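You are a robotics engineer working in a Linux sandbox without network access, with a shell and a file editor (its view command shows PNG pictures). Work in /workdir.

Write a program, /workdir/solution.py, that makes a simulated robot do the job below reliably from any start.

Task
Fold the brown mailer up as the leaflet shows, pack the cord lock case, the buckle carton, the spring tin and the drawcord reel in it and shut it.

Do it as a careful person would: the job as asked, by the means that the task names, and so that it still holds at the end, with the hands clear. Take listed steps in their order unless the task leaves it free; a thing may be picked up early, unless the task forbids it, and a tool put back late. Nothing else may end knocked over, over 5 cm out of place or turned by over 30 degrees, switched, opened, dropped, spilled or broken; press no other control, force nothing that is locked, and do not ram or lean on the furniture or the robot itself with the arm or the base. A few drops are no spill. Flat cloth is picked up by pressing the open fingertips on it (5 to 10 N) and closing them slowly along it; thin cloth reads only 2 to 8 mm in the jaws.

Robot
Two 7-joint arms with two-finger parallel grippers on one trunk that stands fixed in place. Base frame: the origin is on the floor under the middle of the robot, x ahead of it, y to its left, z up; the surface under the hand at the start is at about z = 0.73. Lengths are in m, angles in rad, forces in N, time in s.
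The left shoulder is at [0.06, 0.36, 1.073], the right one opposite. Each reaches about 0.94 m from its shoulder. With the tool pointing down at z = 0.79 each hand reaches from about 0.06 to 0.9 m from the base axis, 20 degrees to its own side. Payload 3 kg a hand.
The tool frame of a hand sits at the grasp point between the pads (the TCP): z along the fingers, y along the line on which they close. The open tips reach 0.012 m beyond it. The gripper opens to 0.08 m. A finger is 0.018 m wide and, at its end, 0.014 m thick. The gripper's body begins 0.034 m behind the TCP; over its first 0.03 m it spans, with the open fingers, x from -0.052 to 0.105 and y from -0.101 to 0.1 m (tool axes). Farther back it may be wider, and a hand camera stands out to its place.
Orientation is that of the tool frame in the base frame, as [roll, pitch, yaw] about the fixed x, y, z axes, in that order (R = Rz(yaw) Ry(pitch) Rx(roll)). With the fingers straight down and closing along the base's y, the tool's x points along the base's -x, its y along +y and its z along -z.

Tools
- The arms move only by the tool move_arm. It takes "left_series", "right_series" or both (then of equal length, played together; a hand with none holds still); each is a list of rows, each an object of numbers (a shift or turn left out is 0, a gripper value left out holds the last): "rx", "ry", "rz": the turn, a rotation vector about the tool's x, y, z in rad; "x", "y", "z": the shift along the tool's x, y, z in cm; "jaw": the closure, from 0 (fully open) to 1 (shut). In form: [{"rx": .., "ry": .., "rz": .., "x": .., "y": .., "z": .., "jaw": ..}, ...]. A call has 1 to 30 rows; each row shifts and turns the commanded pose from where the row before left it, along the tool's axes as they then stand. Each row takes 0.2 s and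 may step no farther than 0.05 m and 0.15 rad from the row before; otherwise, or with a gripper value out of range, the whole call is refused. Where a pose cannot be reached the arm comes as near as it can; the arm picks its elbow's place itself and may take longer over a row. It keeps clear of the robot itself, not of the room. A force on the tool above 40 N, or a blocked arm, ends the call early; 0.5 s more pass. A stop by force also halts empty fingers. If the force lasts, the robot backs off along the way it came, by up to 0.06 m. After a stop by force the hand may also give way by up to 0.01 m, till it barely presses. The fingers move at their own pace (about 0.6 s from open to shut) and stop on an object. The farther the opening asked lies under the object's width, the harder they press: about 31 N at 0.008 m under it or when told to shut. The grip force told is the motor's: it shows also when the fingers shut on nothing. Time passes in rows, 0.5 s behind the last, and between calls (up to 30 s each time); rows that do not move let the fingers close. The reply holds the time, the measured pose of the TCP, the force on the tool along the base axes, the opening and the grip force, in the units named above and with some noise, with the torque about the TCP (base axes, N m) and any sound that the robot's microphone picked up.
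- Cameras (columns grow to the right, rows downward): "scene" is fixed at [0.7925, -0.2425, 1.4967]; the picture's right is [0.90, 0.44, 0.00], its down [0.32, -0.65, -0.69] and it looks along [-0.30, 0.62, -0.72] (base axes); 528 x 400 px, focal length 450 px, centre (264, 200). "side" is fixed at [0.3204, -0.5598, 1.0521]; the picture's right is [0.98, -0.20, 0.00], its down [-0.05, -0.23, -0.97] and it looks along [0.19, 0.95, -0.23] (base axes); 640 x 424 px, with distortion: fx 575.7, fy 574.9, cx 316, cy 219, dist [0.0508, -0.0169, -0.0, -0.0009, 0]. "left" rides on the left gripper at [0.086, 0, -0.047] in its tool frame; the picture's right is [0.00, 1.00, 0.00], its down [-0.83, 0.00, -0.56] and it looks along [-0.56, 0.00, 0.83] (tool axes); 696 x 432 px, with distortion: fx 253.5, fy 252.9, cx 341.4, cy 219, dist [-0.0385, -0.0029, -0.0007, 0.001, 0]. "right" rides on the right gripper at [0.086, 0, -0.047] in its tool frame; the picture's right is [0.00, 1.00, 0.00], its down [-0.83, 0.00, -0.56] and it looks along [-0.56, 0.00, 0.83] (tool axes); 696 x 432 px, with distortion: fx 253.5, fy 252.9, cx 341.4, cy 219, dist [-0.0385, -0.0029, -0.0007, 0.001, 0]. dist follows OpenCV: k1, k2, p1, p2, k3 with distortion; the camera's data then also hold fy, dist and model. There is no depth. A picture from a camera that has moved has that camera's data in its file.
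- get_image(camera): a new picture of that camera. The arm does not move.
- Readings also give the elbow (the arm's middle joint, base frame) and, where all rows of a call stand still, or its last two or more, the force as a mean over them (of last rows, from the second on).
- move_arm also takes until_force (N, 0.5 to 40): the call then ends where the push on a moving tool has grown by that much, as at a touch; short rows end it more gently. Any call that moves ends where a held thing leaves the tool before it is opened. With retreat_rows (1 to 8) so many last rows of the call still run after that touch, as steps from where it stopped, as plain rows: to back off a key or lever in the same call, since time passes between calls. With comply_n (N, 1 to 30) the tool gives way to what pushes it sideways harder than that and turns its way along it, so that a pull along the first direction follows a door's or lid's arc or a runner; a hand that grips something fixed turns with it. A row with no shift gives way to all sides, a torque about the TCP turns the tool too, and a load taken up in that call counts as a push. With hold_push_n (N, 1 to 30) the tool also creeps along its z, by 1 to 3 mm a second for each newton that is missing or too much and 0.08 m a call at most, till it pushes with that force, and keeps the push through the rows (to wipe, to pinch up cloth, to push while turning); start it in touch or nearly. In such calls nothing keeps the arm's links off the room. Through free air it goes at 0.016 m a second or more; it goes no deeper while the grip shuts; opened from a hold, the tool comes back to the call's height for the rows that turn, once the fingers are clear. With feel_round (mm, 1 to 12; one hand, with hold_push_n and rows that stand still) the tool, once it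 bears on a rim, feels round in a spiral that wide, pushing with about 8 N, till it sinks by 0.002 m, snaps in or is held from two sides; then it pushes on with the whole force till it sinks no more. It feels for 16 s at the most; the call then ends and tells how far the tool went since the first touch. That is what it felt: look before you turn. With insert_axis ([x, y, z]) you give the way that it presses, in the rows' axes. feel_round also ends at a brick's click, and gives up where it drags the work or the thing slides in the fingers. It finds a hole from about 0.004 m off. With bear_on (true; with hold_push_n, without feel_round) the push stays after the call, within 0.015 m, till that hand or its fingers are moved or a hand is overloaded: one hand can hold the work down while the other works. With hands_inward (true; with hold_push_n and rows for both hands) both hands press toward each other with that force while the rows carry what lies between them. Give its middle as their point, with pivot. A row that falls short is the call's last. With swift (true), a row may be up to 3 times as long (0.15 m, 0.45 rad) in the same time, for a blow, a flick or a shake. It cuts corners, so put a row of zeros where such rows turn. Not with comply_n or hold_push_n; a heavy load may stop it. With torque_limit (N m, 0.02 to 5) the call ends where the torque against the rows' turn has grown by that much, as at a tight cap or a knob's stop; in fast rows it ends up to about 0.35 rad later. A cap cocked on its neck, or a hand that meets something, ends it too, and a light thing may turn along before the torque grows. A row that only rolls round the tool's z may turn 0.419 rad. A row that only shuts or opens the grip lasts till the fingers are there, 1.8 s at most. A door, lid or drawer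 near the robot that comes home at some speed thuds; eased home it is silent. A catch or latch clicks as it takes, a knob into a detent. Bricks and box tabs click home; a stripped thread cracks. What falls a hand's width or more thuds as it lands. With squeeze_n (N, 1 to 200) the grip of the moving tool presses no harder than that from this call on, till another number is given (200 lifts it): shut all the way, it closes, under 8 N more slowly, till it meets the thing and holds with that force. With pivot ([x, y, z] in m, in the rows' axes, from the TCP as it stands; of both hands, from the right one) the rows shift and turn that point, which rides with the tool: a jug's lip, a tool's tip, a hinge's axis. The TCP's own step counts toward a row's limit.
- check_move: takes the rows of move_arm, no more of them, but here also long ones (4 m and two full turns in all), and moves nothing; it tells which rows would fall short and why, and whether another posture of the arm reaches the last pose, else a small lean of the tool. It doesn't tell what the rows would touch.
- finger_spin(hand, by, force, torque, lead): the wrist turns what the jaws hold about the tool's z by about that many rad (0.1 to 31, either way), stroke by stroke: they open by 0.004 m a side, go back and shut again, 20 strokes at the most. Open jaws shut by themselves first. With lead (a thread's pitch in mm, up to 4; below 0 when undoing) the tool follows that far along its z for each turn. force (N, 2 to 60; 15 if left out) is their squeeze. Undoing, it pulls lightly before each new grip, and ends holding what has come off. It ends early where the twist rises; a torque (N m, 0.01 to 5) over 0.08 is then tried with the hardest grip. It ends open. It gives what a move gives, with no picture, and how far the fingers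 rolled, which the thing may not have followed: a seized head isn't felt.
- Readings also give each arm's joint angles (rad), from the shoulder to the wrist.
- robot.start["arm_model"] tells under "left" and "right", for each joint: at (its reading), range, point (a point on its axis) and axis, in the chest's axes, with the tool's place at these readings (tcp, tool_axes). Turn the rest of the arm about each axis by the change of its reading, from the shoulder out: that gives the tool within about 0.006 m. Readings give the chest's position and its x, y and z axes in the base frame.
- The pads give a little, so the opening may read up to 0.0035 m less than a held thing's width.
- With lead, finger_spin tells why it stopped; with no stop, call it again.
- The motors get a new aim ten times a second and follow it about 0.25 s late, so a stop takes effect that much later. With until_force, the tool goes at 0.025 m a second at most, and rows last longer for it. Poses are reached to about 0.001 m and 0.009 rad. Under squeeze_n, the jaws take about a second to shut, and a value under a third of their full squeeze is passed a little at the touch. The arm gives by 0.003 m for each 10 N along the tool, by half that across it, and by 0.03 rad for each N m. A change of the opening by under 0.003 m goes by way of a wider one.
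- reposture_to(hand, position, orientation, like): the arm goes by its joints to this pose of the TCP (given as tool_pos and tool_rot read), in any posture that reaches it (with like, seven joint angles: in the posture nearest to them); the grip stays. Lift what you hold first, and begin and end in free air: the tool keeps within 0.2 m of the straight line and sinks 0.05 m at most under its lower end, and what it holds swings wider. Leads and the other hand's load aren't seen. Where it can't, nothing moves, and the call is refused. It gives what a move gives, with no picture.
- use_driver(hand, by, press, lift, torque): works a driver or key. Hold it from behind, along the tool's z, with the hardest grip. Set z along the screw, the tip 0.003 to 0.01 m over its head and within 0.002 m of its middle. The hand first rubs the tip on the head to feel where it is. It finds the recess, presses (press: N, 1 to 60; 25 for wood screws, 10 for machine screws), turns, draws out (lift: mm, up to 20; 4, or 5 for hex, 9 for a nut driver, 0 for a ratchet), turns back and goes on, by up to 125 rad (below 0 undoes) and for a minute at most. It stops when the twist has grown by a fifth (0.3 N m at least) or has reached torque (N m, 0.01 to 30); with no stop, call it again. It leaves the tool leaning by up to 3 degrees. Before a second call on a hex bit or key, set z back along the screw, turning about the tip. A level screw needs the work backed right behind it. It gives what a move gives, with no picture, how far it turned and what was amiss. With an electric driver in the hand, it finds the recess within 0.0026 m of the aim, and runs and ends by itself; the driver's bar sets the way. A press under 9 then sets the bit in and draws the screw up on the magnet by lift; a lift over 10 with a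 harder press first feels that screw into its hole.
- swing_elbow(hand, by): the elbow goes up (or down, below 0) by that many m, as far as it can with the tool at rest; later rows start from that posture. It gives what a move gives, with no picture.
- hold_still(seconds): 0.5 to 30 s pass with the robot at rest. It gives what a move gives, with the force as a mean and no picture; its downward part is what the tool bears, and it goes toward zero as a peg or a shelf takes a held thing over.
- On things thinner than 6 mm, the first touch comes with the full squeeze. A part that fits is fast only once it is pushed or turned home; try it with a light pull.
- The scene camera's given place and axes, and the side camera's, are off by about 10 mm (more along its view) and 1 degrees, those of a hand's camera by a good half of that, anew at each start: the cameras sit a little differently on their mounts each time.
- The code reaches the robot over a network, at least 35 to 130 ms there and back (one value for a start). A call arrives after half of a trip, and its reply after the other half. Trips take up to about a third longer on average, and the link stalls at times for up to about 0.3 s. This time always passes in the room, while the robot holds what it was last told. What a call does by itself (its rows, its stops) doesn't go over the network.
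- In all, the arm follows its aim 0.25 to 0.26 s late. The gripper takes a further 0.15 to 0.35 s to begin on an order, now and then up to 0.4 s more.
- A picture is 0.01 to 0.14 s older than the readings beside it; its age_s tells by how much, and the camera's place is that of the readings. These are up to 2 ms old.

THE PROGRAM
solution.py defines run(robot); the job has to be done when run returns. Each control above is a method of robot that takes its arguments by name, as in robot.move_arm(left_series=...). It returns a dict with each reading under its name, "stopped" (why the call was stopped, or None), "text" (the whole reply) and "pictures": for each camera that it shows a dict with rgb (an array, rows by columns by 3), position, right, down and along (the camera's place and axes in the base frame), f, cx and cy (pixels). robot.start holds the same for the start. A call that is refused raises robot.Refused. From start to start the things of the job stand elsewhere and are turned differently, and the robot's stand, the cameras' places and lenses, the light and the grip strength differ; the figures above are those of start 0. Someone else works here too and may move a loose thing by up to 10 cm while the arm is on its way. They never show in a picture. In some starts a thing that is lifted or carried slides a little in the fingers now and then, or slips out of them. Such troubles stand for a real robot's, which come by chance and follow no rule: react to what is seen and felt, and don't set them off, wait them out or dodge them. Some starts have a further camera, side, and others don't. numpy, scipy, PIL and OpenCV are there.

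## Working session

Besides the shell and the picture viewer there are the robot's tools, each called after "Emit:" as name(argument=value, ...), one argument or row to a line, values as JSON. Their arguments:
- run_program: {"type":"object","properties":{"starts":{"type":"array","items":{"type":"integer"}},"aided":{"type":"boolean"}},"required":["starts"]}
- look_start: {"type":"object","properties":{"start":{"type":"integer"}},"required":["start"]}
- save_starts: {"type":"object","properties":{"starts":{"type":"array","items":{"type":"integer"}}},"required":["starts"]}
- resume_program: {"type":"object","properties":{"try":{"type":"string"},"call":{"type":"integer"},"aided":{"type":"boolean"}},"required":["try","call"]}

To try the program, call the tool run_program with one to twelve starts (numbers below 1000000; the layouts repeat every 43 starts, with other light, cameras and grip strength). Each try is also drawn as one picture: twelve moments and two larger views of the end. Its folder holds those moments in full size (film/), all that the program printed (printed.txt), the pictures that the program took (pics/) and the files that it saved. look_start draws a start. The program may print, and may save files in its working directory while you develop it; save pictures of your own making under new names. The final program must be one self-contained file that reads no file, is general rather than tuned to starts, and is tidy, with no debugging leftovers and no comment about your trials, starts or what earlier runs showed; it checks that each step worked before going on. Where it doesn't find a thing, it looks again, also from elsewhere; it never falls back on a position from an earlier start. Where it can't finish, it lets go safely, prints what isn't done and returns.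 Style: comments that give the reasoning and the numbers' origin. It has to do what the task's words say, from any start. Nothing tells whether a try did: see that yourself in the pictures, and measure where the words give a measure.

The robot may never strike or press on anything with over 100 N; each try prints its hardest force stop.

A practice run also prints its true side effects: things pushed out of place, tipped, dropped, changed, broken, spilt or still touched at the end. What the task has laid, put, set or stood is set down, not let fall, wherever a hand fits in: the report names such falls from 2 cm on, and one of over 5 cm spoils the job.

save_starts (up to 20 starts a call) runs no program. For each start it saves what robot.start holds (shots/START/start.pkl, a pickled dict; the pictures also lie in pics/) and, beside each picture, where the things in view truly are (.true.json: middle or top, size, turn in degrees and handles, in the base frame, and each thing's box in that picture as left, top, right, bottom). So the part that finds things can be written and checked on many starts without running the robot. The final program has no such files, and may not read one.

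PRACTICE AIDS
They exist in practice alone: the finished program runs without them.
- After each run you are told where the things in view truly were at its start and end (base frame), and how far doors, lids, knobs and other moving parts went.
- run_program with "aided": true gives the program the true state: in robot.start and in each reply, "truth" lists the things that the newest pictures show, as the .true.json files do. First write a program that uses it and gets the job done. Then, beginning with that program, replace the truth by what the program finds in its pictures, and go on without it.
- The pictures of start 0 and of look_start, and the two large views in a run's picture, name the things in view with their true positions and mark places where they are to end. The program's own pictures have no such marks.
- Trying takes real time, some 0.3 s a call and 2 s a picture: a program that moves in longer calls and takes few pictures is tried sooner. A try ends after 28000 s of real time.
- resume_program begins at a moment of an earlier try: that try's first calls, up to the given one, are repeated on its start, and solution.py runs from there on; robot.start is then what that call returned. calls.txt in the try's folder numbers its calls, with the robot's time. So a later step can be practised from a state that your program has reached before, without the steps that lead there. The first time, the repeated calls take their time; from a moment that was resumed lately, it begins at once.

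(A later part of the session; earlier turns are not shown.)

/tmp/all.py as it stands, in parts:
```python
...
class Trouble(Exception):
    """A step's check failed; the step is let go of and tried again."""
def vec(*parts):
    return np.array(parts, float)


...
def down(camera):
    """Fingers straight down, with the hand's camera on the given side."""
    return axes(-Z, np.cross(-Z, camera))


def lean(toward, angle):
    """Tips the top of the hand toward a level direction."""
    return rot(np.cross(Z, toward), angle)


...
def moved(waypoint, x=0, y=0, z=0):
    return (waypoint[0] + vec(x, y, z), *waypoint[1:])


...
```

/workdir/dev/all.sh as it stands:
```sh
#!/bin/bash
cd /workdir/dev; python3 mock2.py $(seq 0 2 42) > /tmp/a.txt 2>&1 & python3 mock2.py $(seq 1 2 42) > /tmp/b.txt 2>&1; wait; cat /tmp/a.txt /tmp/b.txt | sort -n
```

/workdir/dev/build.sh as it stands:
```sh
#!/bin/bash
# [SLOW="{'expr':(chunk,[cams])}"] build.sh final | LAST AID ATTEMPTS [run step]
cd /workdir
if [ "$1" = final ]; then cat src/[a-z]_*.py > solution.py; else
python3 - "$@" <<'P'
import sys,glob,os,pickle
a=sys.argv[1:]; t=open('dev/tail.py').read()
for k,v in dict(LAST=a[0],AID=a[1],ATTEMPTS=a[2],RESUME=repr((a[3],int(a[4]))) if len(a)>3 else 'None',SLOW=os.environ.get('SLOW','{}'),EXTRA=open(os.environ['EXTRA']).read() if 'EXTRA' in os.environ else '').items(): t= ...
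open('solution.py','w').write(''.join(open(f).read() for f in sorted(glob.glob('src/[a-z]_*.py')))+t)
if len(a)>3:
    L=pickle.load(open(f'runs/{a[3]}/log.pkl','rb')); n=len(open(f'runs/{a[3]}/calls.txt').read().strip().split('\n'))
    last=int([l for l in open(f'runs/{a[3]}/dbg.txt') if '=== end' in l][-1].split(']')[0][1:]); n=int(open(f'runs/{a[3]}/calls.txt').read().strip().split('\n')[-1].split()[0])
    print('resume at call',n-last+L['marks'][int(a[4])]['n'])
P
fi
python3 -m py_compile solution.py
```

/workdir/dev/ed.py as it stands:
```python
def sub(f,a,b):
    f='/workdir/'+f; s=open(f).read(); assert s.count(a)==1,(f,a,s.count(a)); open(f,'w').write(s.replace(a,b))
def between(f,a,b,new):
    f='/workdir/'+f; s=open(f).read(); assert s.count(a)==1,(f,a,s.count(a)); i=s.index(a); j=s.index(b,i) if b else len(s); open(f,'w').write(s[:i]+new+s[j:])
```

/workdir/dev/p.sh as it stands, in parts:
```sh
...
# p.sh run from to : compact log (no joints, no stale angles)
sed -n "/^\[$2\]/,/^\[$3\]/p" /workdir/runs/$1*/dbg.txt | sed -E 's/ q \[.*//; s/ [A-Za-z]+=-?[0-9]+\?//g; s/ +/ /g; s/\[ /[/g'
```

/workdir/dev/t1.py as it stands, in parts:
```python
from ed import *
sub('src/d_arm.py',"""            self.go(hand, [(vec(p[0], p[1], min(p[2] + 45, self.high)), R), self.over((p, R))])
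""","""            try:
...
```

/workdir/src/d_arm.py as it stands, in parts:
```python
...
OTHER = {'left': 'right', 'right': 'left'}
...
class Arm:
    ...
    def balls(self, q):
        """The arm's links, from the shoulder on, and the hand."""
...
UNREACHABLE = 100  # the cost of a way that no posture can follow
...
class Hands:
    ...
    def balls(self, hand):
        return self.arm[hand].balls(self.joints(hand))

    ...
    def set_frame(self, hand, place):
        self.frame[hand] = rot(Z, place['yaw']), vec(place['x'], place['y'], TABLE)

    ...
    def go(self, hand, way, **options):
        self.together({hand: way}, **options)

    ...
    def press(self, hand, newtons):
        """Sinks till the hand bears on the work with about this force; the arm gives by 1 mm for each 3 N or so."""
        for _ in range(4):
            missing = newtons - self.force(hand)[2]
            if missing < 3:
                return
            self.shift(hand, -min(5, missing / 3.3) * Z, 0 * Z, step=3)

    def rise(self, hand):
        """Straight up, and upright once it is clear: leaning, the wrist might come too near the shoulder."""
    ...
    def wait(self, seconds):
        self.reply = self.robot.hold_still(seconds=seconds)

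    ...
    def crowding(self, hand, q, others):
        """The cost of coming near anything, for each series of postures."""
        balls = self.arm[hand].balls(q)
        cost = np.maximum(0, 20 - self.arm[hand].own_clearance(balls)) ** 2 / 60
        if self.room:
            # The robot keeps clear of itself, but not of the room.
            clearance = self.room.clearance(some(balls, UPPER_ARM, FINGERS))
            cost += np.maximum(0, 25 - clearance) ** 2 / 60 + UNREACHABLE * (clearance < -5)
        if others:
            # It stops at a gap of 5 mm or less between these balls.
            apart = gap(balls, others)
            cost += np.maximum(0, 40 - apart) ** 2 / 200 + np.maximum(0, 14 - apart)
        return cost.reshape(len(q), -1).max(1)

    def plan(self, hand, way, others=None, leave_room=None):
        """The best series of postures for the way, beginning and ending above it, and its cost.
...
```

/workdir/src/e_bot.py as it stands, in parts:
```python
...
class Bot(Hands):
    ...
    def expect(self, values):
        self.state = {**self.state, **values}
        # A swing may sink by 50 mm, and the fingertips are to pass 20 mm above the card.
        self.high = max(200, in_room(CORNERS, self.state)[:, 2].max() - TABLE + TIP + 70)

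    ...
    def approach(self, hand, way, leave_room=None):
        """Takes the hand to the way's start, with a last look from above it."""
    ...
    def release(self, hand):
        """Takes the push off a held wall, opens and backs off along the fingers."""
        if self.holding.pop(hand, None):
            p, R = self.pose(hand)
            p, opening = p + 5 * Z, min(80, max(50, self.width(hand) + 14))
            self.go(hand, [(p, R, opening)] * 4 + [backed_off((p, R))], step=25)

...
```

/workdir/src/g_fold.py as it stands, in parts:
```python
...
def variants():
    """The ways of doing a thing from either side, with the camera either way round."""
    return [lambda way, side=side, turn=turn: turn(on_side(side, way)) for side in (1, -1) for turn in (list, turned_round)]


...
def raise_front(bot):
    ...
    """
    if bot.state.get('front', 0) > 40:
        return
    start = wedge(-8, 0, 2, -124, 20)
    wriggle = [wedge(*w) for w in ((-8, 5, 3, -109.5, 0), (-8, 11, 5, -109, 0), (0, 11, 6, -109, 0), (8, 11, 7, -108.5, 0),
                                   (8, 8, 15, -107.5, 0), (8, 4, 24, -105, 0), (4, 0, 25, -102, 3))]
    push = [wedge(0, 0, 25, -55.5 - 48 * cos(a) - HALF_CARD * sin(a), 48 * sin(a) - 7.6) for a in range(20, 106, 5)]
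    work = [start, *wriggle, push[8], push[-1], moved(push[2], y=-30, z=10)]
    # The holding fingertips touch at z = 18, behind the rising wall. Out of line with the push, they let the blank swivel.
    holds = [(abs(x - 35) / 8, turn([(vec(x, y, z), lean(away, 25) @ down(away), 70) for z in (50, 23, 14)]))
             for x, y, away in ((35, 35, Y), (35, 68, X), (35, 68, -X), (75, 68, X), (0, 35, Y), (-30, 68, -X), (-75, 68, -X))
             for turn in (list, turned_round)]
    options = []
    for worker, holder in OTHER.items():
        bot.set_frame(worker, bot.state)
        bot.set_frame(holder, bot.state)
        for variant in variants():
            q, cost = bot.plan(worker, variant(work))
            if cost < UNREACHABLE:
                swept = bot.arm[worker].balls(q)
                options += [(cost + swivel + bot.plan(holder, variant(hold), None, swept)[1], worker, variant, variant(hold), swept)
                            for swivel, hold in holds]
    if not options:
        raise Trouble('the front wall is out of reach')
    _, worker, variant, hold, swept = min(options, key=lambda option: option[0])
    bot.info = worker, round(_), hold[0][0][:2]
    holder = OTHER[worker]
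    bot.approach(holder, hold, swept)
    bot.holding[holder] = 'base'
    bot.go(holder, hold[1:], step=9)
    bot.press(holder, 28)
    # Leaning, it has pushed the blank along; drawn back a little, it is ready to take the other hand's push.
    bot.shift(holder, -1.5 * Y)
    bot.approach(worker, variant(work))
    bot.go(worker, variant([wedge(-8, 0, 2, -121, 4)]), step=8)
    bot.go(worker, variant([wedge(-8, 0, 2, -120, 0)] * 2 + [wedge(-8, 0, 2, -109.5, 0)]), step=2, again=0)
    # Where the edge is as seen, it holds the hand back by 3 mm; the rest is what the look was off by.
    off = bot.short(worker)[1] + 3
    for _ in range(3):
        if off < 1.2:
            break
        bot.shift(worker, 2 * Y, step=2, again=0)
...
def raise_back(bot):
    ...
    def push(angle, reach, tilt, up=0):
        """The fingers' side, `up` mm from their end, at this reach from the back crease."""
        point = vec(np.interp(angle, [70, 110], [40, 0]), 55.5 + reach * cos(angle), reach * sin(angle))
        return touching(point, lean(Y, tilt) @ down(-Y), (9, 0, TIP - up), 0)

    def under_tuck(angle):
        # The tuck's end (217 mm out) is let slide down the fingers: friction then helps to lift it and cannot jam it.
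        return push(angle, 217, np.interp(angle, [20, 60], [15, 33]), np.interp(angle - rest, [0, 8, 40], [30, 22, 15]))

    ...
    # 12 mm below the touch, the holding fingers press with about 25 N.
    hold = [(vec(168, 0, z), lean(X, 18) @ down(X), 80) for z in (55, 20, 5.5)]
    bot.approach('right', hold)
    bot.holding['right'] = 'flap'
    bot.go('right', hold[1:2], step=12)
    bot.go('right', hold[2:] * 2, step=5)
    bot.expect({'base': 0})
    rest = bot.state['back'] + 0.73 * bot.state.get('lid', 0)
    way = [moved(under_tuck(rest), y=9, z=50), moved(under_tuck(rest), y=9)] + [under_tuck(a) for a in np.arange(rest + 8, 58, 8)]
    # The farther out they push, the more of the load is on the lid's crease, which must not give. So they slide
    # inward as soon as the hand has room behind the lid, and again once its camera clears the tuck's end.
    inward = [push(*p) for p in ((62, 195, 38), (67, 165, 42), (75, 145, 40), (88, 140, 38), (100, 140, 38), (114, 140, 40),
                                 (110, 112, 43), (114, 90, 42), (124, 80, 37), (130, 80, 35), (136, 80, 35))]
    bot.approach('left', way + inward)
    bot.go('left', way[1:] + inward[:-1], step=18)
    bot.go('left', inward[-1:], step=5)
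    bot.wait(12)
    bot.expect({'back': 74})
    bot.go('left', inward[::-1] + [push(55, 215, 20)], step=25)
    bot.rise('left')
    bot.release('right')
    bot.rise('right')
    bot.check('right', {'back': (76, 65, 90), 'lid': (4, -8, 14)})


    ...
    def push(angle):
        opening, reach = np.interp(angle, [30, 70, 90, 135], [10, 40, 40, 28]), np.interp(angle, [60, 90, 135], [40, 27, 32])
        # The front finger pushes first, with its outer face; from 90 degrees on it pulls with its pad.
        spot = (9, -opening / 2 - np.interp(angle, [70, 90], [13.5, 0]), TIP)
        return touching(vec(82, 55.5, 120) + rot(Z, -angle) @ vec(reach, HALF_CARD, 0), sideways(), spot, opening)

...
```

```bash
cd /workdir; f(){ sed -E 's/ q \[.*//; s/ [A-Za-z]+=-?[0-9]+\?//g; s/ +/ /g; s/\[ /[/g'; }; for r in 058_start10 058_start18; do echo "--- $r"; sed -n '/=== 2 /,/=== 3 /p' runs/$r/dbg.txt | f| grep -v swing| head -14; done; echo --- 8;  sed -n '/=== 2 /,/=== 3 /p' runs/058_start8/dbg.txt | f | grep -E "raise_front" | head -9;  sed -n '/=== 4 /,/=== 5 /p' runs/058_start8/dbg.txt | f | grep raise_back | head -22; cat /tmp/all2.txt
```

```text
--- 058_start10
[14] === 2 raising the front wall t=26 real 67
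[16] LOOK l 0.85 err(0.5,-2.1) 0.3 
[17] approach:956 l [35 35 50] e [-2.3 -1. 2.8] F [-0.5 0.1 -0.4] w 70.0 | M(-0,2,1) y-0 t0
[18] STOP stopped in row 4 (left hand): the force on the tool passed its limit at 40 N (the readings are from after the stop); the commanded pose is now the mea
[19] after_stop:735 l [35 35 14] e [0.2 0.3 3.5] F [-2.5 -1.6 12.9] w 69.9 | M(-0,2,1) y-0 t0
[19] raise_front:1340 l [35 35 14] e [0.2 0.3 3.5] F [-2.5 -1.6 12.9] w 69.9 | M(-0,2,1) y-0 t0
[20] press:753 l [35 35 9] e [0.2 0.3 7.9] F [-5.6 -6.3 26.2] w 69.9 | M(-0,2,1) y-0 t0
[21] raise_front:1343 l [35 34 9] e [0.2 1.8 7.9] F [-6.3 -3. 24.8] w 69.9 | M(-0,2,1) y-0 t0
[24] LOOK r 0.99 err(1.6,-0.6) 0.3 
[25] NOTE ['right hand out of reach, approached as far as the arm can: row 1 (row 1: the arm would meet the other arm; short by 0.036 m and 0.0 rad)']
[25] approach:956 r [34 -137 195] e [0. 0. 0.] F [-0.3 -0. 0.6] w 0.3 | M(-2,1,1) y-0 t0
raising the front wall: the right hand fell short
[26] release:972 l [35 59 79] e [0.5 0.1 -1.3] F [0.2 -0.5 0.2] w 80.0 | M(2,2,2) y-0 t0
[27] let_go:981 l [35 59 200] e [0.5 -0.4 -1.4] F [0.3 0. 1.6] w 80.0 | M(2,2,2) y-0 t0
--- 058_start18
[25] === 2 raising the front wall t=57 real 84
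[27] LOOK l 0.97 err(0.7,-1.1) 0.6 
[28] approach:956 l [-35 35 50] e [1.3 -0.4 0.4] F [0.3 0.5 0.1] w 70.5 | M(-1,1,1) y-1 t0
[29] STOP stopped in row 4 (left hand): the force on the tool passed its limit at 40 N (the readings are from after the stop); the commanded pose is now the mea
[30] after_stop:735 l [-35 35 14] e [0.3 -0.1 3.5] F [-3.3 -3.6 14.5] w 70.5 | M(-1,1,1) y-1 t0
[30] raise_front:1340 l [-35 35 14] e [0.3 -0.1 3.5] F [-3.3 -3.6 14.5] w 70.5 | M(-1,1,1) y-1 t0
[31] press:753 l [-35 35 10] e [0.4 -0.1 7.4] F [-1.2 -6.6 24.3] w 70.5 | M(-1,1,1) y-1 t0
[32] press:753 l [-35 35 9] e [0.4 -0. 8.5] F [-1.6 -7.8 29.6] w 70.5 | M(-1,1,1) y-1 t0
[33] raise_front:1343 l [-35 34 9] e [0.4 1.5 8.5] F [-3.8 -5.1 26.7] w 70.5 | M(-1,1,1) y-1 t0
raising the front wall: it found no way there; nothing moved
[35] STOP stopped in row 2 (left hand): the force on the tool passed its limit at 40 N (the readings are from after the stop); the commanded pose is now the mea
[36] after_stop:735 l [-35 59 78] e [-1.5 -0.4 -0.6] F [-0.8 -0.4 0.1] w 79.9 | M(0,1,2) y-1 t0
[36] release:972 l [-35 59 78] e [-1.5 -0.4 -0.6] F [-0.8 -0.4 0.1] w 79.9 | M(0,1,2) y-1 t0
[37] let_go:981 l [-35 59 200] e [-0.1 -0.2 0.4] F [0.4 0. -0.4] w 79.9 | M(0,1,2) y-1 t0
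--- 8
[18] raise_front:1340 l [-75 68 14] e [-0.2 -0.3 3.6] F [1.3 -3.4 11.5] w 70.0 | M(-0,-0,2) y0 t0
[20] raise_front:1343 l [-75 67 9] e [-0.2 1.2 8.4] F [3.8 -5.1 26.9] w 70.0 | M(-0,-0,2) y0 t0
[25] raise_front:1345 r [-35 -132 17] e [-0.4 -0.3 0. ] F [0.3 0.3 -0.2] w 0.2 | M(-0,-1,2) y0 t0
[26] raise_front:1346 r [-35 -121 13] e [-0.1 -3.3 0.5] F [-0.8 -6.5 -0.3] w 0.2 | M(-0,-0,2) y0 t0
[28] raise_front:1355 r [-35 -116 18] e [-0.2 -6.7 -1.3] F [2.6 -11.4 -2.1] w 0.2 | F=11 M(-0,2,2) y0 t0
[29] raise_front:1356 r [-35 -58 54] e [-0.7 -1.9 -0.5] F [-0.5 -4. 1.4] w 0.2 | F=101 M(-0,2,1) y0 t0
[31] raise_front:1358 r [-35 -141 41] e [-0.3 0.2 -0.4] F [-0.7 0.7 0.6] w 0.2 | F=56 M(-0,2,1) y0 t0
[32] raise_front:1359 r [-35 -141 200] e [-1.2 0.6 -0.6] F [1.1 -0.8 -0.4] w 0.2 | F=56 M(-0,2,1) y0 t0
[37] raise_front:1363 l [-100 67 200] e [-0.6 -0. 0.2] F [0.1 -0.2 -0.3] w 80.1 | F=56 M(-1,1,1) y0 t0
[72] raise_back:1500 r [168 0 20] e [-0.3 -0.1 -0.1] F [-0. 0.5 -0.2] w 79.8 | B=17 F=67 M(-0,-2,3) y-0 t1
[73] raise_back:1501 r [168 0 6] e [-0.3 0.5 11.3] F [2.2 -5.3 31. ] w 79.9 | B=17 F=67 M(-0,-2,2) y-0 t0
[78] raise_back:1510 l [40 274 49] e [0.3 -0.6 0.6] F [0.4 0.5 0.1] w 0.0 | F=67 M(-1,-1,2) y-0 t0
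[81] raise_back:1510 l [40 255 84] e [0. -0.8 0.7] F [0.4 1.5 0.1] w 0.0 | L=4 M(-1,-1,2) y-0 t0
[84] raise_back:1510 l [40 240 112] e [-0.1 0.1 1.4] F [0.8 0.7 0.2] w 0.0 | L=6 M(-1,-1,2) y-0 t0
[87] raise_back:1510 l [40 221 137] e [-0.1 -0.4 0.9] F [0.1 1.4 -0.2] w 0.0 | L=8 M(-1,-1,1) y-0 t0
[90] raise_back:1510 l [40 200 159] e [-0.1 -0.4 0.7] F [-0.8 0.6 -0.9] w 0.0 | L=10 M(-1,-1,2) y-0 t0
[93] raise_back:1510 l [40 162 176] e [-0.1 -1.1 0.5] F [-0.3 0.7 0.3] w 0.0 | L=12 M(-1,-1,2) y-0 t0
[96] raise_back:1510 l [40 135 155] e [0.6 0.5 0.9] F [0.4 1.5 1. ] w 0.0 | B=58 L=13 M(-1,-1,2) y-0 t0
[99] raise_back:1510 l [35 108 144] e [-0.4 -0.1 -0.1] F [1. 1.3 1.1] w 0.0 | B=40 L=54 M(-1,-1,2) y-0 t0
[102] raise_back:1510 l [22 75 144] e [-0.2 -0.4 0.3] F [1.2 1.4 0.5] w 0.0 | B=56 L=52 M(-1,-1,2) y-0 t0
[105] raise_back:1510 l [10 46 142] e [0.3 -0.7 0.7] F [1.3 0.9 0.4] w 0.0 | B=66 L=55 M(-1,-1,2) y-0 t0
[108] raise_back:1510 l [0 13 131] e [-0. -0.5 0.5] F [0.7 0.1 -0.1] w 0.0 | B=78 L=57 M(-1,-1,2) y-0 t0
[111] raise_back:1510 l [0 32 108] e [-0.4 -1. 1.5] F [-0. 0.7 3.8] w 0.0 | B=64 L=78 M(-1,-1,1) y-0 t0
[114] raise_back:1510 l [0 34 85] e [-0.1 -0.3 1.4] F [2. 0.3 2.4] w 0.0 | B=51 L=108 M(-1,-1,1) y-0 t0
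[117] raise_back:1510 l [0 25 71] e [-0.3 -0.5 1. ] F [0.4 1.6 1.1] w 0.0 | B=55 L=120 F=67 M(-1,-1,2) y-0 t0
[120] raise_back:1510 l [0 18 66] e [-0.6 0.1 1.6] F [-0.5 1.2 1.5] w 0.0 | B=61 L=120 F=65 M(-1,-1,2) y-0 t0
[123] raise_back:1511 l [0 12 60] e [0.2 0.5 1.1] F [-1.2 2. 3.9] w 0.0 | B=65 L=123 F=51 T=-3 M(-1,-1,1) y-0 t0
[125] raise_back:1514 l [0 12 60] e [-0.1 -0.2 1. ] F [1.1 0.9 3.9] w 0.0 | B=65 L=123 F=51 M(-1,-1,1) y-0 t0
[128] raise_back:1514 l [0 18 66] e [0.1 0.1 0.9] F [0. 1.3 1.2] w 0.0 | B=57 L=123 F=56 M(-1,-1,2) y-0 t0
[131] raise_back:1514 l [0 25 71] e [-0.3 -0.5 0.8] F [-0.1 -0.7 1.8] w 0.0 | B=50 L=122 M(-1,-1,2) y-0 t0
[134] raise_back:1514 l [0 34 85] e [0.4 0.1 0.3] F [-1.8 0.5 1.2] w 0.0 | B=46 L=112 M(-1,-1,2) y-0 t0
0 X420/490 Y124 sim 64 cpu 19 [] ('right', 10, array([35., 35.])) 
1 X420/490 Y84 sim 79 cpu 17 [c] ('right', 19, array([35., 35.]))  2:c23g3
2 X425/505 Y36 sim 75 cpu 21 [s] ('right', 17, array([-75.,  68.]))  0:c16
3 X420/490 Y188 sim 74 cpu 13 [c] ('left', 2, array([35., 35.])) 
4 X420/490 Y34 sim 75 cpu 25 [b] ('left', 10, array([-35.,  35.])) 
5 X379/490 Y134 sim 89 cpu 31 [sd] ('right', 17, array([-35.,  35.]))  1:c11 2:c15g3
6 X407/490 Y136 sim 76 cpu 21 [b] ('left', 3, array([-35.,  35.])) 
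7 X397/490 Y124 sim 95 cpu 23 [cb] ('right', 13, array([-30.,  68.]))  1:c13
8 X420/490 Y78 sim 67 cpu 55 [] ('right', 31, array([-75.,  68.]))  2:c31g-6
9 X420/490 Y82 sim 61 cpu 59 [] ('right', 7, array([35., 35.])) 
10 X389/490 Y32 sim 64 cpu 20 [] ('right', 18, array([35., 35.]))  2:c22g3
11 X420/490 Y26 sim 78 cpu 18 [d] ('left', 2, array([-35.,  35.])) 
12 X395/490 Y142 sim 67 cpu 15 [] ('right', 12, array([35., 35.]))  2:c13g3
13 X420/490 Y24 sim 61 cpu 18 [] ('right', 9, array([-35.,  35.])) 
14 X417/490 Y30 sim 78 cpu 21 [b] ('right', 15, array([ 0., 35.]))  0:c12 2:c12
15 X449/529 Y78 sim 92 cpu 29 [bd] ('right', 6, array([35., 35.])) 
16 X403/490 Y30 sim 61 cpu 17 [] ('left', 4, array([-35.,  35.])) 
17 X420/490 Y28 sim 76 cpu 20 [b] ('right', 8, array([35., 35.])) 
18 X401/490 Y24 sim 82 cpu 17 [s] ('right', 29, array([-35.,  35.]))  1:c11r1 2:c29g-2
19 X420/490 Y132 sim 75 cpu 20 [c] ('left', 7, array([-35.,  35.])) 
20 X403/490 Y128 sim 82 cpu 19 [s] ('right', 14, array([-30.,  68.]))  1:c27s0.01j0.7
21 X420/490 Y82 sim 61 cpu 13 [] ('left', 10, array([-35.,  35.])) 
22 X420/490 Y40 sim 64 cpu 14 [] ('right', 9, array([-35.,  35.])) 
23 X463/543 Y82 sim 64 cpu 16 [] ('right', 8, array([-35.,  35.])) 
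24 X377/490 Y34 sim 81 cpu 16 [c] ('right', 14, array([-30.,  68.]))  0:c15s0.00
25 X420/490 Y132 sim 61 cpu 14 [] ('left', 7, array([-35.,  35.])) 
26 X420/490 Y30 sim 61 cpu 18 [] ('right', 14, array([-35.,  35.]))  2:c13
27 X353/488 Y84 sim 89 cpu 25 [bd] ('left', 19, array([-35.,  35.]))  1:c11 2:c18
28 X420/490 Y36 sim 64 cpu 17 [] ('right', 7, array([-35.,  35.])) 
29 X420/490 Y26 sim 76 cpu 23 [d] ('left', 9, array([-35.,  35.]))  0:c12
30 X349/484 Y82 sim 61 cpu 22 [] ('right', 10, array([-35.,  35.])) 
31 X420/490 Y86 sim 83 cpu 19 [s] ('right', 12, array([-30.,  68.])) 
32 X420/490 Y32 sim 64 cpu 19 [] ('right', 12, array([-35.,  35.]))  0:c11 2:c12
33 X420/490 Y128 sim 75 cpu 19 [s] ('right', 5, array([-35.,  35.]))  2:g12
34 X449/529 Y84 sim 76 cpu 18 [b] ('right', 2, array([-35.,  35.])) 
35 X420/490 Y40 sim 90 cpu 21 [cb] ('left', 9, array([-35.,  35.]))  0:c16
36 X420/493 Y20 sim 61 cpu 14 [] ('left', 1, array([-35.,  35.]))  0:c10
37 X420/491 Y132 sim 61 cpu 19 [] ('right', 7, array([35., 35.])) 
38 X420/490 Y82 sim 75 cpu 15 [d] ('left', 2, array([-35.,  35.])) 
39 X403/490 Y124 sim 76 cpu 25 [b] ('right', 8, array([35., 35.])) 
40 X420/490 Y28 sim 61 cpu 15 [] ('left', 6, array([-35.,  35.]))  0:c11
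41 X389/490 Y84 sim 61 cpu 16 [] ('left', 4, array([-35.,  35.])) 
42 X413/490 Y32 sim 89 cpu 23 [sd] ('left', 11, array([-35.,  35.]))  0:c16 2:c10
```

```bash
cd /workdir; f(){ sed -E 's/ q \[.*//; s/ [A-Za-z]+=-?[0-9]+\?//g; s/ +/ /g; s/\[ /[/g; s/ M\(.*//; s/ e \[[^]]*\]//; s/raise_back:[0-9]+//; s/ w [0-9.]+//'; }; for r in 056_start8 056_start20 056_start18; do echo "--- $r"; sed -n '/=== 4 /,/=== 5 /p' runs/$r/dbg.txt | grep -E "raise_back|pic" | f | awk '/pic/{sub(/.*pic/,""); printf " >%s\n",$0; next}{printf "%s",$0}' | head -16; done; sed -n '/=== 3 /,/=== 4 /p' runs/058_start8/dbg.txt | grep tip_up | sed -E 's/ q \[.*//; s/ +/ /g'
```

```text
--- 056_start8
[70]  r [168 0 20] F [0.4 0.1 0. ] | B=18 F=68[71]  r [168 0 6] F [1.2 -7.9 31.6] | B=18 F=68[76]  l [40 275 48] F [0.9 -0.4 0.4] | F=68 > F=68
[78]  l [40 256 83] F [-0. 1.6 0.8] | L=3 > L=3
[80]  l [40 241 111] F [0.2 1.1 1.1] | L=5 > L=5
[82]  l [40 222 136] F [0.4 1.4 0.5] | L=7 > L=7
[84]  l [40 200 158] F [-0.4 0.6 0. ] | L=9 > L=9
[86]  l [40 176 177] F [-0.8 2. 0.1] | L=10 > L=10
[88]  l [40 137 188] F [-0. 1.4 0.2] | L=12 > L=12
[90]  l [30 102 189] F [0.4 1.2 -0.4] | L=11 > L=11
[92]  l [20 70 185] F [-0.6 0.7 0. ] | L=11 > L=11
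[94]  l [0 18 66] F [-0.2 0.2 1.7] | B=130 L=6 F=68[95]  l [0 12 60] F [0.9 0.8 1.9] | B=135 L=6 F=68[97]  l [40 191 185] F [-0.3 0.3 -0.5] | B=78 L=3[98]  l [40 191 295] F [0.3 0.9 -0.5] | B=78 F=68[100]  r [187 0 295] F [0.8 0.6 -0.5] | B=78 L=3--- 056_start20
[104]  r [168 0 20] F [0. -0.3 -0.4] | B=16 F=70[105]  r [168 0 6] F [2.1 -3.5 33. ] | B=16 F=70[110]  l [40 274 50] F [0.9 0.3 1.1] | L=4 > L=4
[112]  l [40 255 85] F [-0.5 1.4 0.6] | L=7 > L=7
[114]  l [40 240 112] F [-1.1 1.2 -0.9] | L=8 > L=8
[116]  l [40 221 137] F [-0.5 1.4 -0.1] | L=10 > L=10
[118]  l [40 199 159] F [-0.7 0.8 0.2] | L=12 > L=12
[120]  l [40 175 178] F [0.3 -0.3 0.1] | L=14 > L=14
[122]  l [40 137 188] F [-0.4 1. -0.1] | L=15 > L=15
[124]  l [30 102 189] F [0.3 0.7 -0.5] | L=14 > L=14
[126]  l [20 70 185] F [1.3 0.6 0.3] | L=14 > L=14
[128]  l [0 18 66] F [1.5 1.6 1.7] | B=129 L=8 F=70[129]  l [0 12 60] F [-1.3 1.2 2.7] | B=135 L=8 F=70[131]  l [40 191 185] F [1. -1. -1.] | B=78 L=5[132]  l [40 191 295] F [0.6 -0.4 -0.9] | B=78 F=70[134]  r [187 0 295] F [0.5 -0.1 -0.5] | B=78 L=5--- 056_start18
[53] tip_up_base:1465 l [-64 165 22] e [-0.3 0.3 0.1] F [0. 0. 0.4] w 69.9 | F=56? M(-1,-0,2) y0 t0
[54] tip_up_base:1466 l [-64 165 12] e [-0.1 -0.1 5.6] F [-0.5 -4.7 14.5] w 69.8 | F=56? M(-1,-0,2) y0 t0
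[60] tip_up_base:1469 r [ 55 -51 104] e [0. 1.5 0.3] F [ 0.4 2.4 -0.9] w 2.5 | B=23 L=5 F=50 M(-2,9,32) y0 t28
[61] tip_up_base:1470 l [-194 125 182] e [-1. 0.9 -0.4] F [-0.8 -1.3 0.1] w 69.8 | B=23 L=5? F=51 M(-1,10,32) y0 t27
[62] tip_up_base:1472 r [ 55 -70 47] e [-0.1 0.8 -0.2] F [-0.1 0.1 0.5] w 2.5 | B=18 L=5? F=72 M(-2,1,2) y0 t0
[63] tip_up_base:1474 r [ 55 -28 41] e [-0.4 0.4 0.8] F [0.5 0.2 1.1] w 2.4 | B=18 L=5? F=124 M(-2,1,2) y0 t1
[65] tip_up_base:1476 r [ 55 -70 47] e [ 0.2 0.8 -0.1] F [0.1 0.1 0. ] w 2.4 | B=18 L=5? F=72 M(-1,1,2) y0 t0
[67] tip_up_base:1478 r [ 55 -89 200] e [ 0.2 -0.5 -0.2] F [-0.1 -0.9 0. ] w 49.8 | B=18? L=5? F=67 M(0,3,19) y-3 t18
```

```bash
cd /workdir/dev; python3 - <<'P'
from ed import *
between('src/g_fold.py','    # The holding fingertips touch at z = 18, behind','    bot.press(holder, 28)','''    # The holding fingertips touch at z = 18, behind the rising wall. Out of line with the push, they let the blank swivel.
    holds = [(abs(x - 35) / 14, [(vec(x, y, z), lean(away, tilt) @ down(camera * away), 78) for z in (50, 23, 14)])
             for x, y, away in ((35, 40, Y), (35, 72, X), (35, 72, -X), (0, 40, Y), (75, 72, X), (-5, 72, -X), (-40, 72, -X), (-75, 72, -X))
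             for tilt, camera in ((25, 1), (25, -1), (38, -1))]
    options = []
    for worker in OTHER:
        bot.set_frame(worker, bot.state)
        options += [(*bot.plan(worker, variant(work)), worker, variant) for variant in variants()]
    least, best = UNREACHABLE, None
    for q, cost, worker, variant in sorted(options, key=lambda option: option[1]):
        for swivel, hold in holds:
            if cost + swivel < least:
                swept = bot.arm[worker].balls(q)
                total = cost + swivel + bot.plan(OTHER[worker], variant(hold), None, swept)[1]
                if total < least:
                    least, best = total, (worker, variant, variant(hold), swept)
    if not best:
        raise Trouble('the front wall is out of reach')
    worker, variant, hold, swept = best
    bot.info = worker, round(least), hold[0][0][:2], variant(work)[0][0][0], round(hold[0][1][2, 2], 2)
    holder = OTHER[worker]
    bot.approach(holder, hold, swept)
    bot.holding[holder] = 'base'
    bot.go(holder, hold[1:2], step=15)
    bot.go(holder, hold[2:], step=4)
''')
sub('src/d_arm.py','np.maximum(0, 40 - apart) ** 2 / 200 + np.maximum(0, 14 - apart)','np.maximum(0, 40 - apart) ** 2 / 200 + 1.5 * np.maximum(0, 14 - apart)')
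between('src/g_fold.py','    way = [moved(under_tuck(rest), y=9, z=50)',"    bot.rise('left')\n    bot.release('right')",'''    under = [moved(under_tuck(rest), y=24, z=50), moved(under_tuck(rest), y=10)] + [under_tuck(a) for a in np.arange(rest + 8, 62, 8)]
    # Pushed there, the lid's crease bears 0.7 of the back crease's load and bends by 10 degrees without giving. Nearer
    # in it would bear less, but on the way the fingertips catch in the tuck's crease (166 mm out) and buckle the lid.
    over = [push(a, np.interp(a, [70, 80], [195, 188]), np.interp(a, [120, 140], [35, 25])) for a in (*range(70, 131, 10), 139)]
    bot.approach('left', under + over)
    bot.go('left', under[1:] + over[:-1], step=20)
    bot.go('left', over[-1:], step=8)
    bot.wait(12)
    bot.expect({'back': 74})
    bot.go('left', over[::-1] + [push(55, 215, 20)], step=30)
''')
P
(LAST=4 ./all.sh > /tmp/all2.txt 2>&1 &) ; cd ..; SLOW="{'fn==\"raise_back\" and n>8':(2,['scene'])}" dev/build.sh 4 0 2
```

```text
(no output)
```

Emit:
run_program(
  starts=[10,18,20,3],
  aided=true,
)

```text
start 10: the program ran to its end; ended at 197 s after 106 calls; force stops 0; side effects: none; picture: runs/059_start10/film.png
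truly, at the start (base frame, m): brown mailer middle [0.393, 0.119, 0.731], turned -79.0 degrees; cord lock case middle [0.58, 0.456, 0.741], turned 24.0 degrees; brown mailer inside top [0.397, 0.12, 0.733], turned -79.0 degrees; buckle carton middle [0.49, 0.357, 0.74], turned -107.0 degrees; spring tin middle [0.628, 0.312, 0.74], turned 75.0 degrees; drawcord reel middle [0.435, 0.455, 0.74], turned -148.0 degrees; brown mailer right lid wing middle [0.578, 0.05, 0.731], turned to 0.0 degrees (shut 90.0, open 0.0); brown mailer right back ear middle [0.496, 0.023, 0.731], turned to 0.0 degrees (shut 90.0, open 0.0); brown mailer lid middle [0.557, 0.151, 0.731], turned to -0.0 degrees (shut 90.0, open 0.0); brown mailer back wall middle [0.476, 0.135, 0.731], turned to -0.0 degrees (shut 90.0, open 0.0); brown mailer tuck flap middle [0.635, 0.167, 0.731], turned to -0.0 degrees (shut 90.0, open 0.0); brown mailer right outer wall middle [0.416, -0.001, 0.731], turned to -0.0 degrees (shut 90.0, open 0.0); brown mailer right wall top middle [0.423, -0.033, 0.731], turned to 0.0 degrees (shut 90.0, open 0.0); brown mailer right inner wall middle [0.429, -0.064, 0.731], turned to 0.0 degrees (shut 90.0, open 0.0); brown mailer left inner wall middle [0.356, 0.302, 0.731], turned to 0.0 degrees (shut 90.0, open 0.0); brown mailer left wall top middle [0.362, 0.271, 0.731], turned to 0.0 degrees (shut 90.0, open 0.0)
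truly, at the end (base frame, m): brown mailer middle [0.4, 0.031, 0.732], turned -90.0 degrees; cord lock case middle [0.58, 0.456, 0.741], turned 24.0 degrees; brown mailer inside top [0.404, 0.031, 0.733], turned -90.0 degrees; buckle carton middle [0.49, 0.357, 0.74], turned -107.0 degrees; spring tin middle [0.628, 0.312, 0.74], turned 75.0 degrees; drawcord reel middle [0.435, 0.455, 0.74], turned -148.0 degrees; brown mailer tuck flap middle [0.49, 0.031, 0.919], turned to 1.5 degrees (shut 90.0, open 0.0); brown mailer right lid wing middle [0.477, -0.073, 0.842], turned to 0.4 degrees (shut 90.0, open 0.0); brown mailer lid middle [0.478, 0.031, 0.841], turned to 3.9 degrees (shut 90.0, open 0.0); brown mailer left lid wing middle [0.478, 0.134, 0.842], turned to 0.8 degrees (shut 90.0, open 0.0); brown mailer right back ear middle [0.461, -0.084, 0.758], turned to 0.1 degrees (shut 90.0, open 0.0); brown mailer right front ear middle [0.334, -0.083, 0.757], turned to -0.0 degrees (shut 90.0, open 0.0); brown mailer right inner wall middle [0.399, -0.156, 0.731], turned to 0.8 degrees (shut 90.0, open 0.0); brown mailer right wall top middle [0.399, -0.124, 0.732], turned to -0.9 degrees (shut 90.0, open 0.0); liner ring middle [0.425, -0.265, 0.75], turned -90.0 degrees; brown mailer right outer wall middle [0.399, -0.091, 0.732], turned to 0.1 degrees (shut 90.0, open 0.0)
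truly, parts that move: brown mailer right lid wing turns from 90 (shut) to 0 (open) degrees: 0 at the start, 0 to 0.4 on the way, 0.4 at the end; brown mailer right back ear turns from 90 (shut) to 0 (open) degrees: 0 at the start, 0 to 0.4 on the way, 0.1 at the end; brown mailer lid turns from 90 (shut) to 0 (open) degrees: -0 at the start, -0 to 12.9 on the way, 3.9 at the end; brown mailer back wall turns from 90 (shut) to 0 (open) degrees: -0 at the start, -0.1 to 76.8 on the way, 76.6 at the end; brown mailer tuck flap turns from 90 (shut) to 0 (open) degrees: -0 at the start, -0 to 2.1 on the way, 1.5 at the end; brown mailer right outer wall turns from 90 (shut) to 0 (open) degrees: -0 at the start, -1.9 to 0.8 on the way, 0.1 at the end; brown mailer right wall top turns from 90 (shut) to 0 (open) degrees: 0 at the start, -1.1 to 0.2 on the way, -0.9 at the end; brown mailer right inner wall turns from 90 (shut) to 0 (open) degrees: 0 at the start, 0 to 1.5 on the way, 0.8 at the end
[106] === end t=197 real 312 L=4 B=77? F=69? M(1,-2,2) y0 t0

start 18: the program ran to its end; ended at 202 s after 103 calls; force stops 6, the hardest at 52 N; side effects: none; picture: runs/059_start18/film.png
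truly, at the start (base frame, m): brown mailer middle [0.334, 0.074, 0.731], turned -91.0 degrees; cord lock case middle [0.643, 0.242, 0.741], turned -78.0 degrees; brown mailer inside top [0.338, 0.074, 0.733], turned -91.0 degrees; buckle carton middle [0.492, 0.298, 0.74], turned -152.0 degrees; spring tin middle [0.603, 0.522, 0.74], turned -121.0 degrees; drawcord reel middle [0.393, 0.359, 0.74], turned -154.0 degrees; brown mailer lid middle [0.501, 0.072, 0.731], turned to -0.0 degrees (shut 90.0, open 0.0); brown mailer back wall middle [0.418, 0.073, 0.731], turned to -0.0 degrees (shut 90.0, open 0.0); brown mailer left lid wing middle [0.503, 0.175, 0.731], turned to 0.0 degrees (shut 90.0, open 0.0); brown mailer tuck flap middle [0.58, 0.071, 0.731], turned to -0.0 degrees (shut 90.0, open 0.0); brown mailer right lid wing middle [0.501, -0.031, 0.731], turned to 0.0 degrees (shut 90.0, open 0.0); brown mailer left back ear middle [0.418, 0.187, 0.731], turned to 0.0 degrees (shut 90.0, open 0.0); brown mailer right back ear middle [0.416, -0.042, 0.731], turned to 0.0 degrees (shut 90.0, open 0.0); brown mailer left outer wall middle [0.335, 0.196, 0.731], turned to -0.0 degrees (shut 90.0, open 0.0); brown mailer left inner wall middle [0.335, 0.26, 0.731], turned to 0.0 degrees (shut 90.0, open 0.0); brown mailer right outer wall middle [0.332, -0.049, 0.731], turned to -0.0 degrees (shut 90.0, open 0.0)
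truly, at the end (base frame, m): brown mailer middle [0.392, 0.023, 0.732], turned -91.0 degrees; cord lock case middle [0.643, 0.242, 0.741], turned -78.0 degrees; brown mailer inside top [0.396, 0.022, 0.733], turned -91.0 degrees; buckle carton middle [0.492, 0.298, 0.74], turned -152.0 degrees; spring tin middle [0.605, 0.421, 0.74], turned -121.0 degrees; drawcord reel middle [0.393, 0.359, 0.74], turned -154.0 degrees; brown mailer right front ear middle [0.323, -0.09, 0.758], turned to -0.0 degrees (shut 90.0, open 0.0); brown mailer right inner wall middle [0.387, -0.164, 0.732], turned to 0.2 degrees (shut 90.0, open 0.0); brown mailer right wall top middle [0.388, -0.132, 0.732], turned to -0.2 degrees (shut 90.0, open 0.0); brown mailer right outer wall middle [0.389, -0.1, 0.732], turned to 0.0 degrees (shut 90.0, open 0.0); liner ring middle [0.429, -0.264, 0.75], turned -89.0 degrees; brown mailer right back ear middle [0.471, -0.094, 0.739], turned to 0.0 degrees (shut 90.0, open 0.0); brown mailer right lid wing middle [0.553, -0.085, 0.764], turned to 0.1 degrees (shut 90.0, open 0.0); brown mailer front wall middle [0.325, 0.024, 0.759], turned to 67.4 degrees (shut 90.0, open 0.0); rotor nut middle [0.345, -0.365, 0.741], turned -90.0 degrees; brown mailer back wall middle [0.475, 0.02, 0.739], turned to 15.4 degrees (shut 90.0, open 0.0)
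truly, parts that move: brown mailer lid turns from 90 (shut) to 0 (open) degrees: -0 at the start, -0 to 7.2 on the way, 3.8 at the end; brown mailer back wall turns from 90 (shut) to 0 (open) degrees: -0 at the start, -0.1 to 19.9 on the way, 15.4 at the end; brown mailer left lid wing turns from 90 (shut) to 0 (open) degrees: 0 at the start, 0 to 0.7 on the way, 0.7 at the end; brown mailer tuck flap turns from 90 (shut) to 0 (open) degrees: -0 at the start, -0 to 0.3 on the way, 0.3 at the end; brown mailer right lid wing turns from 90 (shut) to 0 (open) degrees: 0 at the start, 0 to 0.1 on the way, 0.1 at the end; brown mailer left back ear turns from 90 (shut) to 0 (open) degrees: 0 at the start, 0 to 0.5 on the way, 0.4 at the end; brown mailer right back ear turns from 90 (shut) to 0 (open) degrees: 0 at the start, 0 to 0 on the way, 0 at the end; brown mailer left outer wall turns from 90 (shut) to 0 (open) degrees: -0 at the start, -0 to 0.5 on the way, 0.3 at the end
[103] === end t=202 real 292 L=4? B=15 F=67 M(1,3,2) y-0 t0

start 20: the program ran to its end; ended at 272 s after 137 calls; force stops 0; side effects: none; picture: runs/059_start20/film.png
truly, at the start (base frame, m): brown mailer middle [0.464, 0.171, 0.731], turned -118.0 degrees; cord lock case middle [0.429, 0.438, 0.741], turned -10.0 degrees; brown mailer inside top [0.467, 0.169, 0.733], turned -118.0 degrees; buckle carton middle [0.587, 0.532, 0.74], turned 15.0 degrees; spring tin middle [0.337, 0.357, 0.74], turned 50.0 degrees; drawcord reel middle [0.507, 0.45, 0.74], turned 107.0 degrees; brown mailer right back ear middle [0.483, 0.031, 0.731], turned to 0.0 degrees (shut 90.0, open 0.0); brown mailer right outer wall middle [0.406, 0.063, 0.731], turned to -0.0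 degrees (shut 90.0, open 0.0); brown mailer right lid wing middle [0.563, 0.0, 0.731], turned to 0.0 degrees (shut 90.0, open 0.0); brown mailer right wall top middle [0.391, 0.034, 0.731], turned to 0.0 degrees (shut 90.0, open 0.0); brown mailer back wall middle [0.538, 0.131, 0.731], turned to -0.0 degrees (shut 90.0, open 0.0); brown mailer right inner wall middle [0.375, 0.006, 0.731], turned to 0.0 degrees (shut 90.0, open 0.0); brown mailer lid middle [0.611, 0.091, 0.731], turned to -0.0 degrees (shut 90.0, open 0.0); brown mailer right front ear middle [0.336, 0.109, 0.731], turned to -0.0 degrees (shut 90.0, open 0.0); liner ring middle [0.425, -0.165, 0.75], turned -90.0 degrees; brown mailer front wall middle [0.39, 0.211, 0.731], turned to 0.0 degrees (shut 90.0, open 0.0)
truly, at the end (base frame, m): brown mailer middle [0.413, 0.127, 0.732], turned -90.0 degrees; cord lock case middle [0.429, 0.438, 0.741], turned -10.0 degrees; brown mailer inside top [0.417, 0.127, 0.733], turned -90.0 degrees; buckle carton middle [0.587, 0.532, 0.74], turned 15.0 degrees; spring tin middle [0.62, 0.408, 0.74], turned -25.0 degrees; drawcord reel middle [0.507, 0.45, 0.74], turned 107.0 degrees; brown mailer tuck flap middle [0.585, 0.127, 0.883], turned to 1.4 degrees (shut 90.0, open 0.0); brown mailer lid middle [0.538, 0.127, 0.819], turned to 3.7 degrees (shut 90.0, open 0.0); brown mailer right lid wing middle [0.539, 0.024, 0.82], turned to 0.1 degrees (shut 90.0, open 0.0); brown mailer left lid wing middle [0.538, 0.23, 0.82], turned to 0.7 degrees (shut 90.0, open 0.0); brown mailer back wall middle [0.487, 0.127, 0.754], turned to 49.7 degrees (shut 90.0, open 0.0); brown mailer right front ear middle [0.348, 0.012, 0.757], turned to 0.0 degrees (shut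 90.0, open 0.0); brown mailer front wall middle [0.347, 0.127, 0.758], turned to 69.0 degrees (shut 90.0, open 0.0); brown mailer right inner wall middle [0.413, -0.06, 0.732], turned to 0.6 degrees (shut 90.0, open 0.0); brown mailer right back ear middle [0.487, 0.013, 0.753], turned to 0.1 degrees (shut 90.0, open 0.0); brown mailer right wall top middle [0.413, -0.028, 0.732], turned to -0.3 degrees (shut 90.0, open 0.0)
truly, parts that move: brown mailer right back ear turns from 90 (shut) to 0 (open) degrees: 0 at the start, 0 to 0.1 on the way, 0.1 at the end; brown mailer right outer wall turns from 90 (shut) to 0 (open) degrees: -0 at the start, -1.9 to 0.8 on the way, -0.1 at the end; brown mailer right lid wing turns from 90 (shut) to 0 (open) degrees: 0 at the start, 0 to 0.2 on the way, 0.1 at the end; brown mailer right wall top turns from 90 (shut) to 0 (open) degrees: 0 at the start, -1 to 0.2 on the way, -0.3 at the end; brown mailer back wall turns from 90 (shut) to 0 (open) degrees: -0 at the start, -0 to 56.2 on the way, 49.7 at the end; brown mailer right inner wall turns from 90 (shut) to 0 (open) degrees: 0 at the start, 0 to 1.4 on the way, 0.6 at the end; brown mailer lid turns from 90 (shut) to 0 (open) degrees: -0 at the start, -0 to 13.2 on the way, 3.7 at the end; brown mailer right front ear turns from 90 (shut) to 0 (open) degrees: -0 at the start, -0 to -0 on the way, 0 at the end
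[137] === end t=272 real 386 B=50 L=4 F=69 M(-0,-0,2) y-0 t0

start 3: the program ran to its end; ended at 329 s after 169 calls; force stops 1, the hardest at 40 N; side effects: none; picture: runs/059_start3/film.png
truly, at the start (base frame, m): brown mailer middle [0.573, 0.222, 0.731], turned 127.0 degrees; cord lock case middle [0.57, 0.44, 0.741], turned 166.0 degrees; brown mailer inside top [0.57, 0.22, 0.733], turned 127.0 degrees; buckle carton middle [0.432, 0.491, 0.74], turned 53.0 degrees; spring tin middle [0.711, 0.405, 0.74], turned -156.0 degrees; drawcord reel middle [0.668, 0.574, 0.74], turned 146.0 degrees; brown mailer right inner wall middle [0.462, 0.372, 0.731], turned to 0.0 degrees (shut 90.0, open 0.0); brown mailer tuck flap middle [0.375, 0.075, 0.731], turned to -0.0 degrees (shut 90.0, open 0.0); brown mailer right wall top middle [0.481, 0.346, 0.731], turned to 0.0 degrees (shut 90.0, open 0.0); brown mailer lid middle [0.439, 0.122, 0.731], turned to -0.0 degrees (shut 90.0, open 0.0); brown mailer left lid wing middle [0.5, 0.039, 0.731], turned to 0.0 degrees (shut 90.0, open 0.0); brown mailer right back ear middle [0.438, 0.264, 0.731], turned to 0.0 degrees (shut 90.0, open 0.0); brown mailer right outer wall middle [0.5, 0.32, 0.731], turned to -0.0 degrees (shut 90.0, open 0.0); liner ring middle [0.475, -0.115, 0.75], turned -90.0 degrees; brown mailer right lid wing middle [0.377, 0.205, 0.731], turned to 0.0 degrees (shut 90.0, open 0.0); brown mailer back wall middle [0.505, 0.172, 0.731], turned to -0.0 degrees (shut 90.0, open 0.0)
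truly, at the end (base frame, m): brown mailer middle [0.414, 0.181, 0.731], turned -91.0 degrees; cord lock case middle [0.59, 0.472, 0.741], turned -165.0 degrees; brown mailer inside top [0.418, 0.181, 0.733], turned -91.0 degrees; buckle carton middle [0.432, 0.491, 0.74], turned 53.0 degrees; spring tin middle [0.711, 0.405, 0.74], turned -156.0 degrees; drawcord reel middle [0.668, 0.574, 0.74], turned 146.0 degrees; brown mailer tuck flap middle [0.508, 0.18, 0.919], turned to 1.4 degrees (shut 90.0, open 0.0); brown mailer right lid wing middle [0.492, 0.077, 0.842], turned to 0.1 degrees (shut 90.0, open 0.0); brown mailer lid middle [0.493, 0.18, 0.841], turned to 1.3 degrees (shut 90.0, open 0.0); brown mailer left lid wing middle [0.494, 0.284, 0.842], turned to 0.6 degrees (shut 90.0, open 0.0); brown mailer right back ear middle [0.474, 0.066, 0.758], turned to -0.2 degrees (shut 90.0, open 0.0); brown mailer right front ear middle [0.347, 0.068, 0.757], turned to -0.0 degrees (shut 90.0, open 0.0); brown mailer right inner wall middle [0.411, -0.005, 0.731], turned to 0.8 degrees (shut 90.0, open 0.0); brown mailer right wall top middle [0.412, 0.027, 0.732], turned to -0.9 degrees (shut 90.0, open 0.0); brown mailer back wall middle [0.476, 0.181, 0.76], turned to 77.2 degrees (shut 90.0, open 0.0); brown mailer right outer wall middle [0.412, 0.059, 0.732], turned to 0.1 degrees (shut 90.0, open 0.0)
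truly, parts that move: brown mailer right inner wall turns from 90 (shut) to 0 (open) degrees: 0 at the start, 0 to 1.3 on the way, 0.8 at the end; brown mailer tuck flap turns from 90 (shut) to 0 (open) degrees: -0 at the start, -0 to 2.4 on the way, 1.4 at the end; brown mailer right wall top turns from 90 (shut) to 0 (open) degrees: 0 at the start, -1 to 0 on the way, -0.9 at the end; brown mailer lid turns from 90 (shut) to 0 (open) degrees: -0 at the start, -0.2 to 9.5 on the way, 1.3 at the end; brown mailer left lid wing turns from 90 (shut) to 0 (open) degrees: 0 at the start, 0 to 0.6 on the way, 0.6 at the end; brown mailer right back ear turns from 90 (shut) to 0 (open) degrees: 0 at the start, -0.2 to 0 on the way, -0.2 at the end; brown mailer right outer wall turns from 90 (shut) to 0 (open) degrees: -0 at the start, -1.6 to 0.3 on the way, 0.1 at the end; brown mailer right lid wing turns from 90 (shut) to 0 (open) degrees: 0 at the start, 0 to 0.1 on the way, 0.1 at the end
[169] === end t=329 real 465 B=77 F=68? M(-0,-1,1) y-0 t0
```

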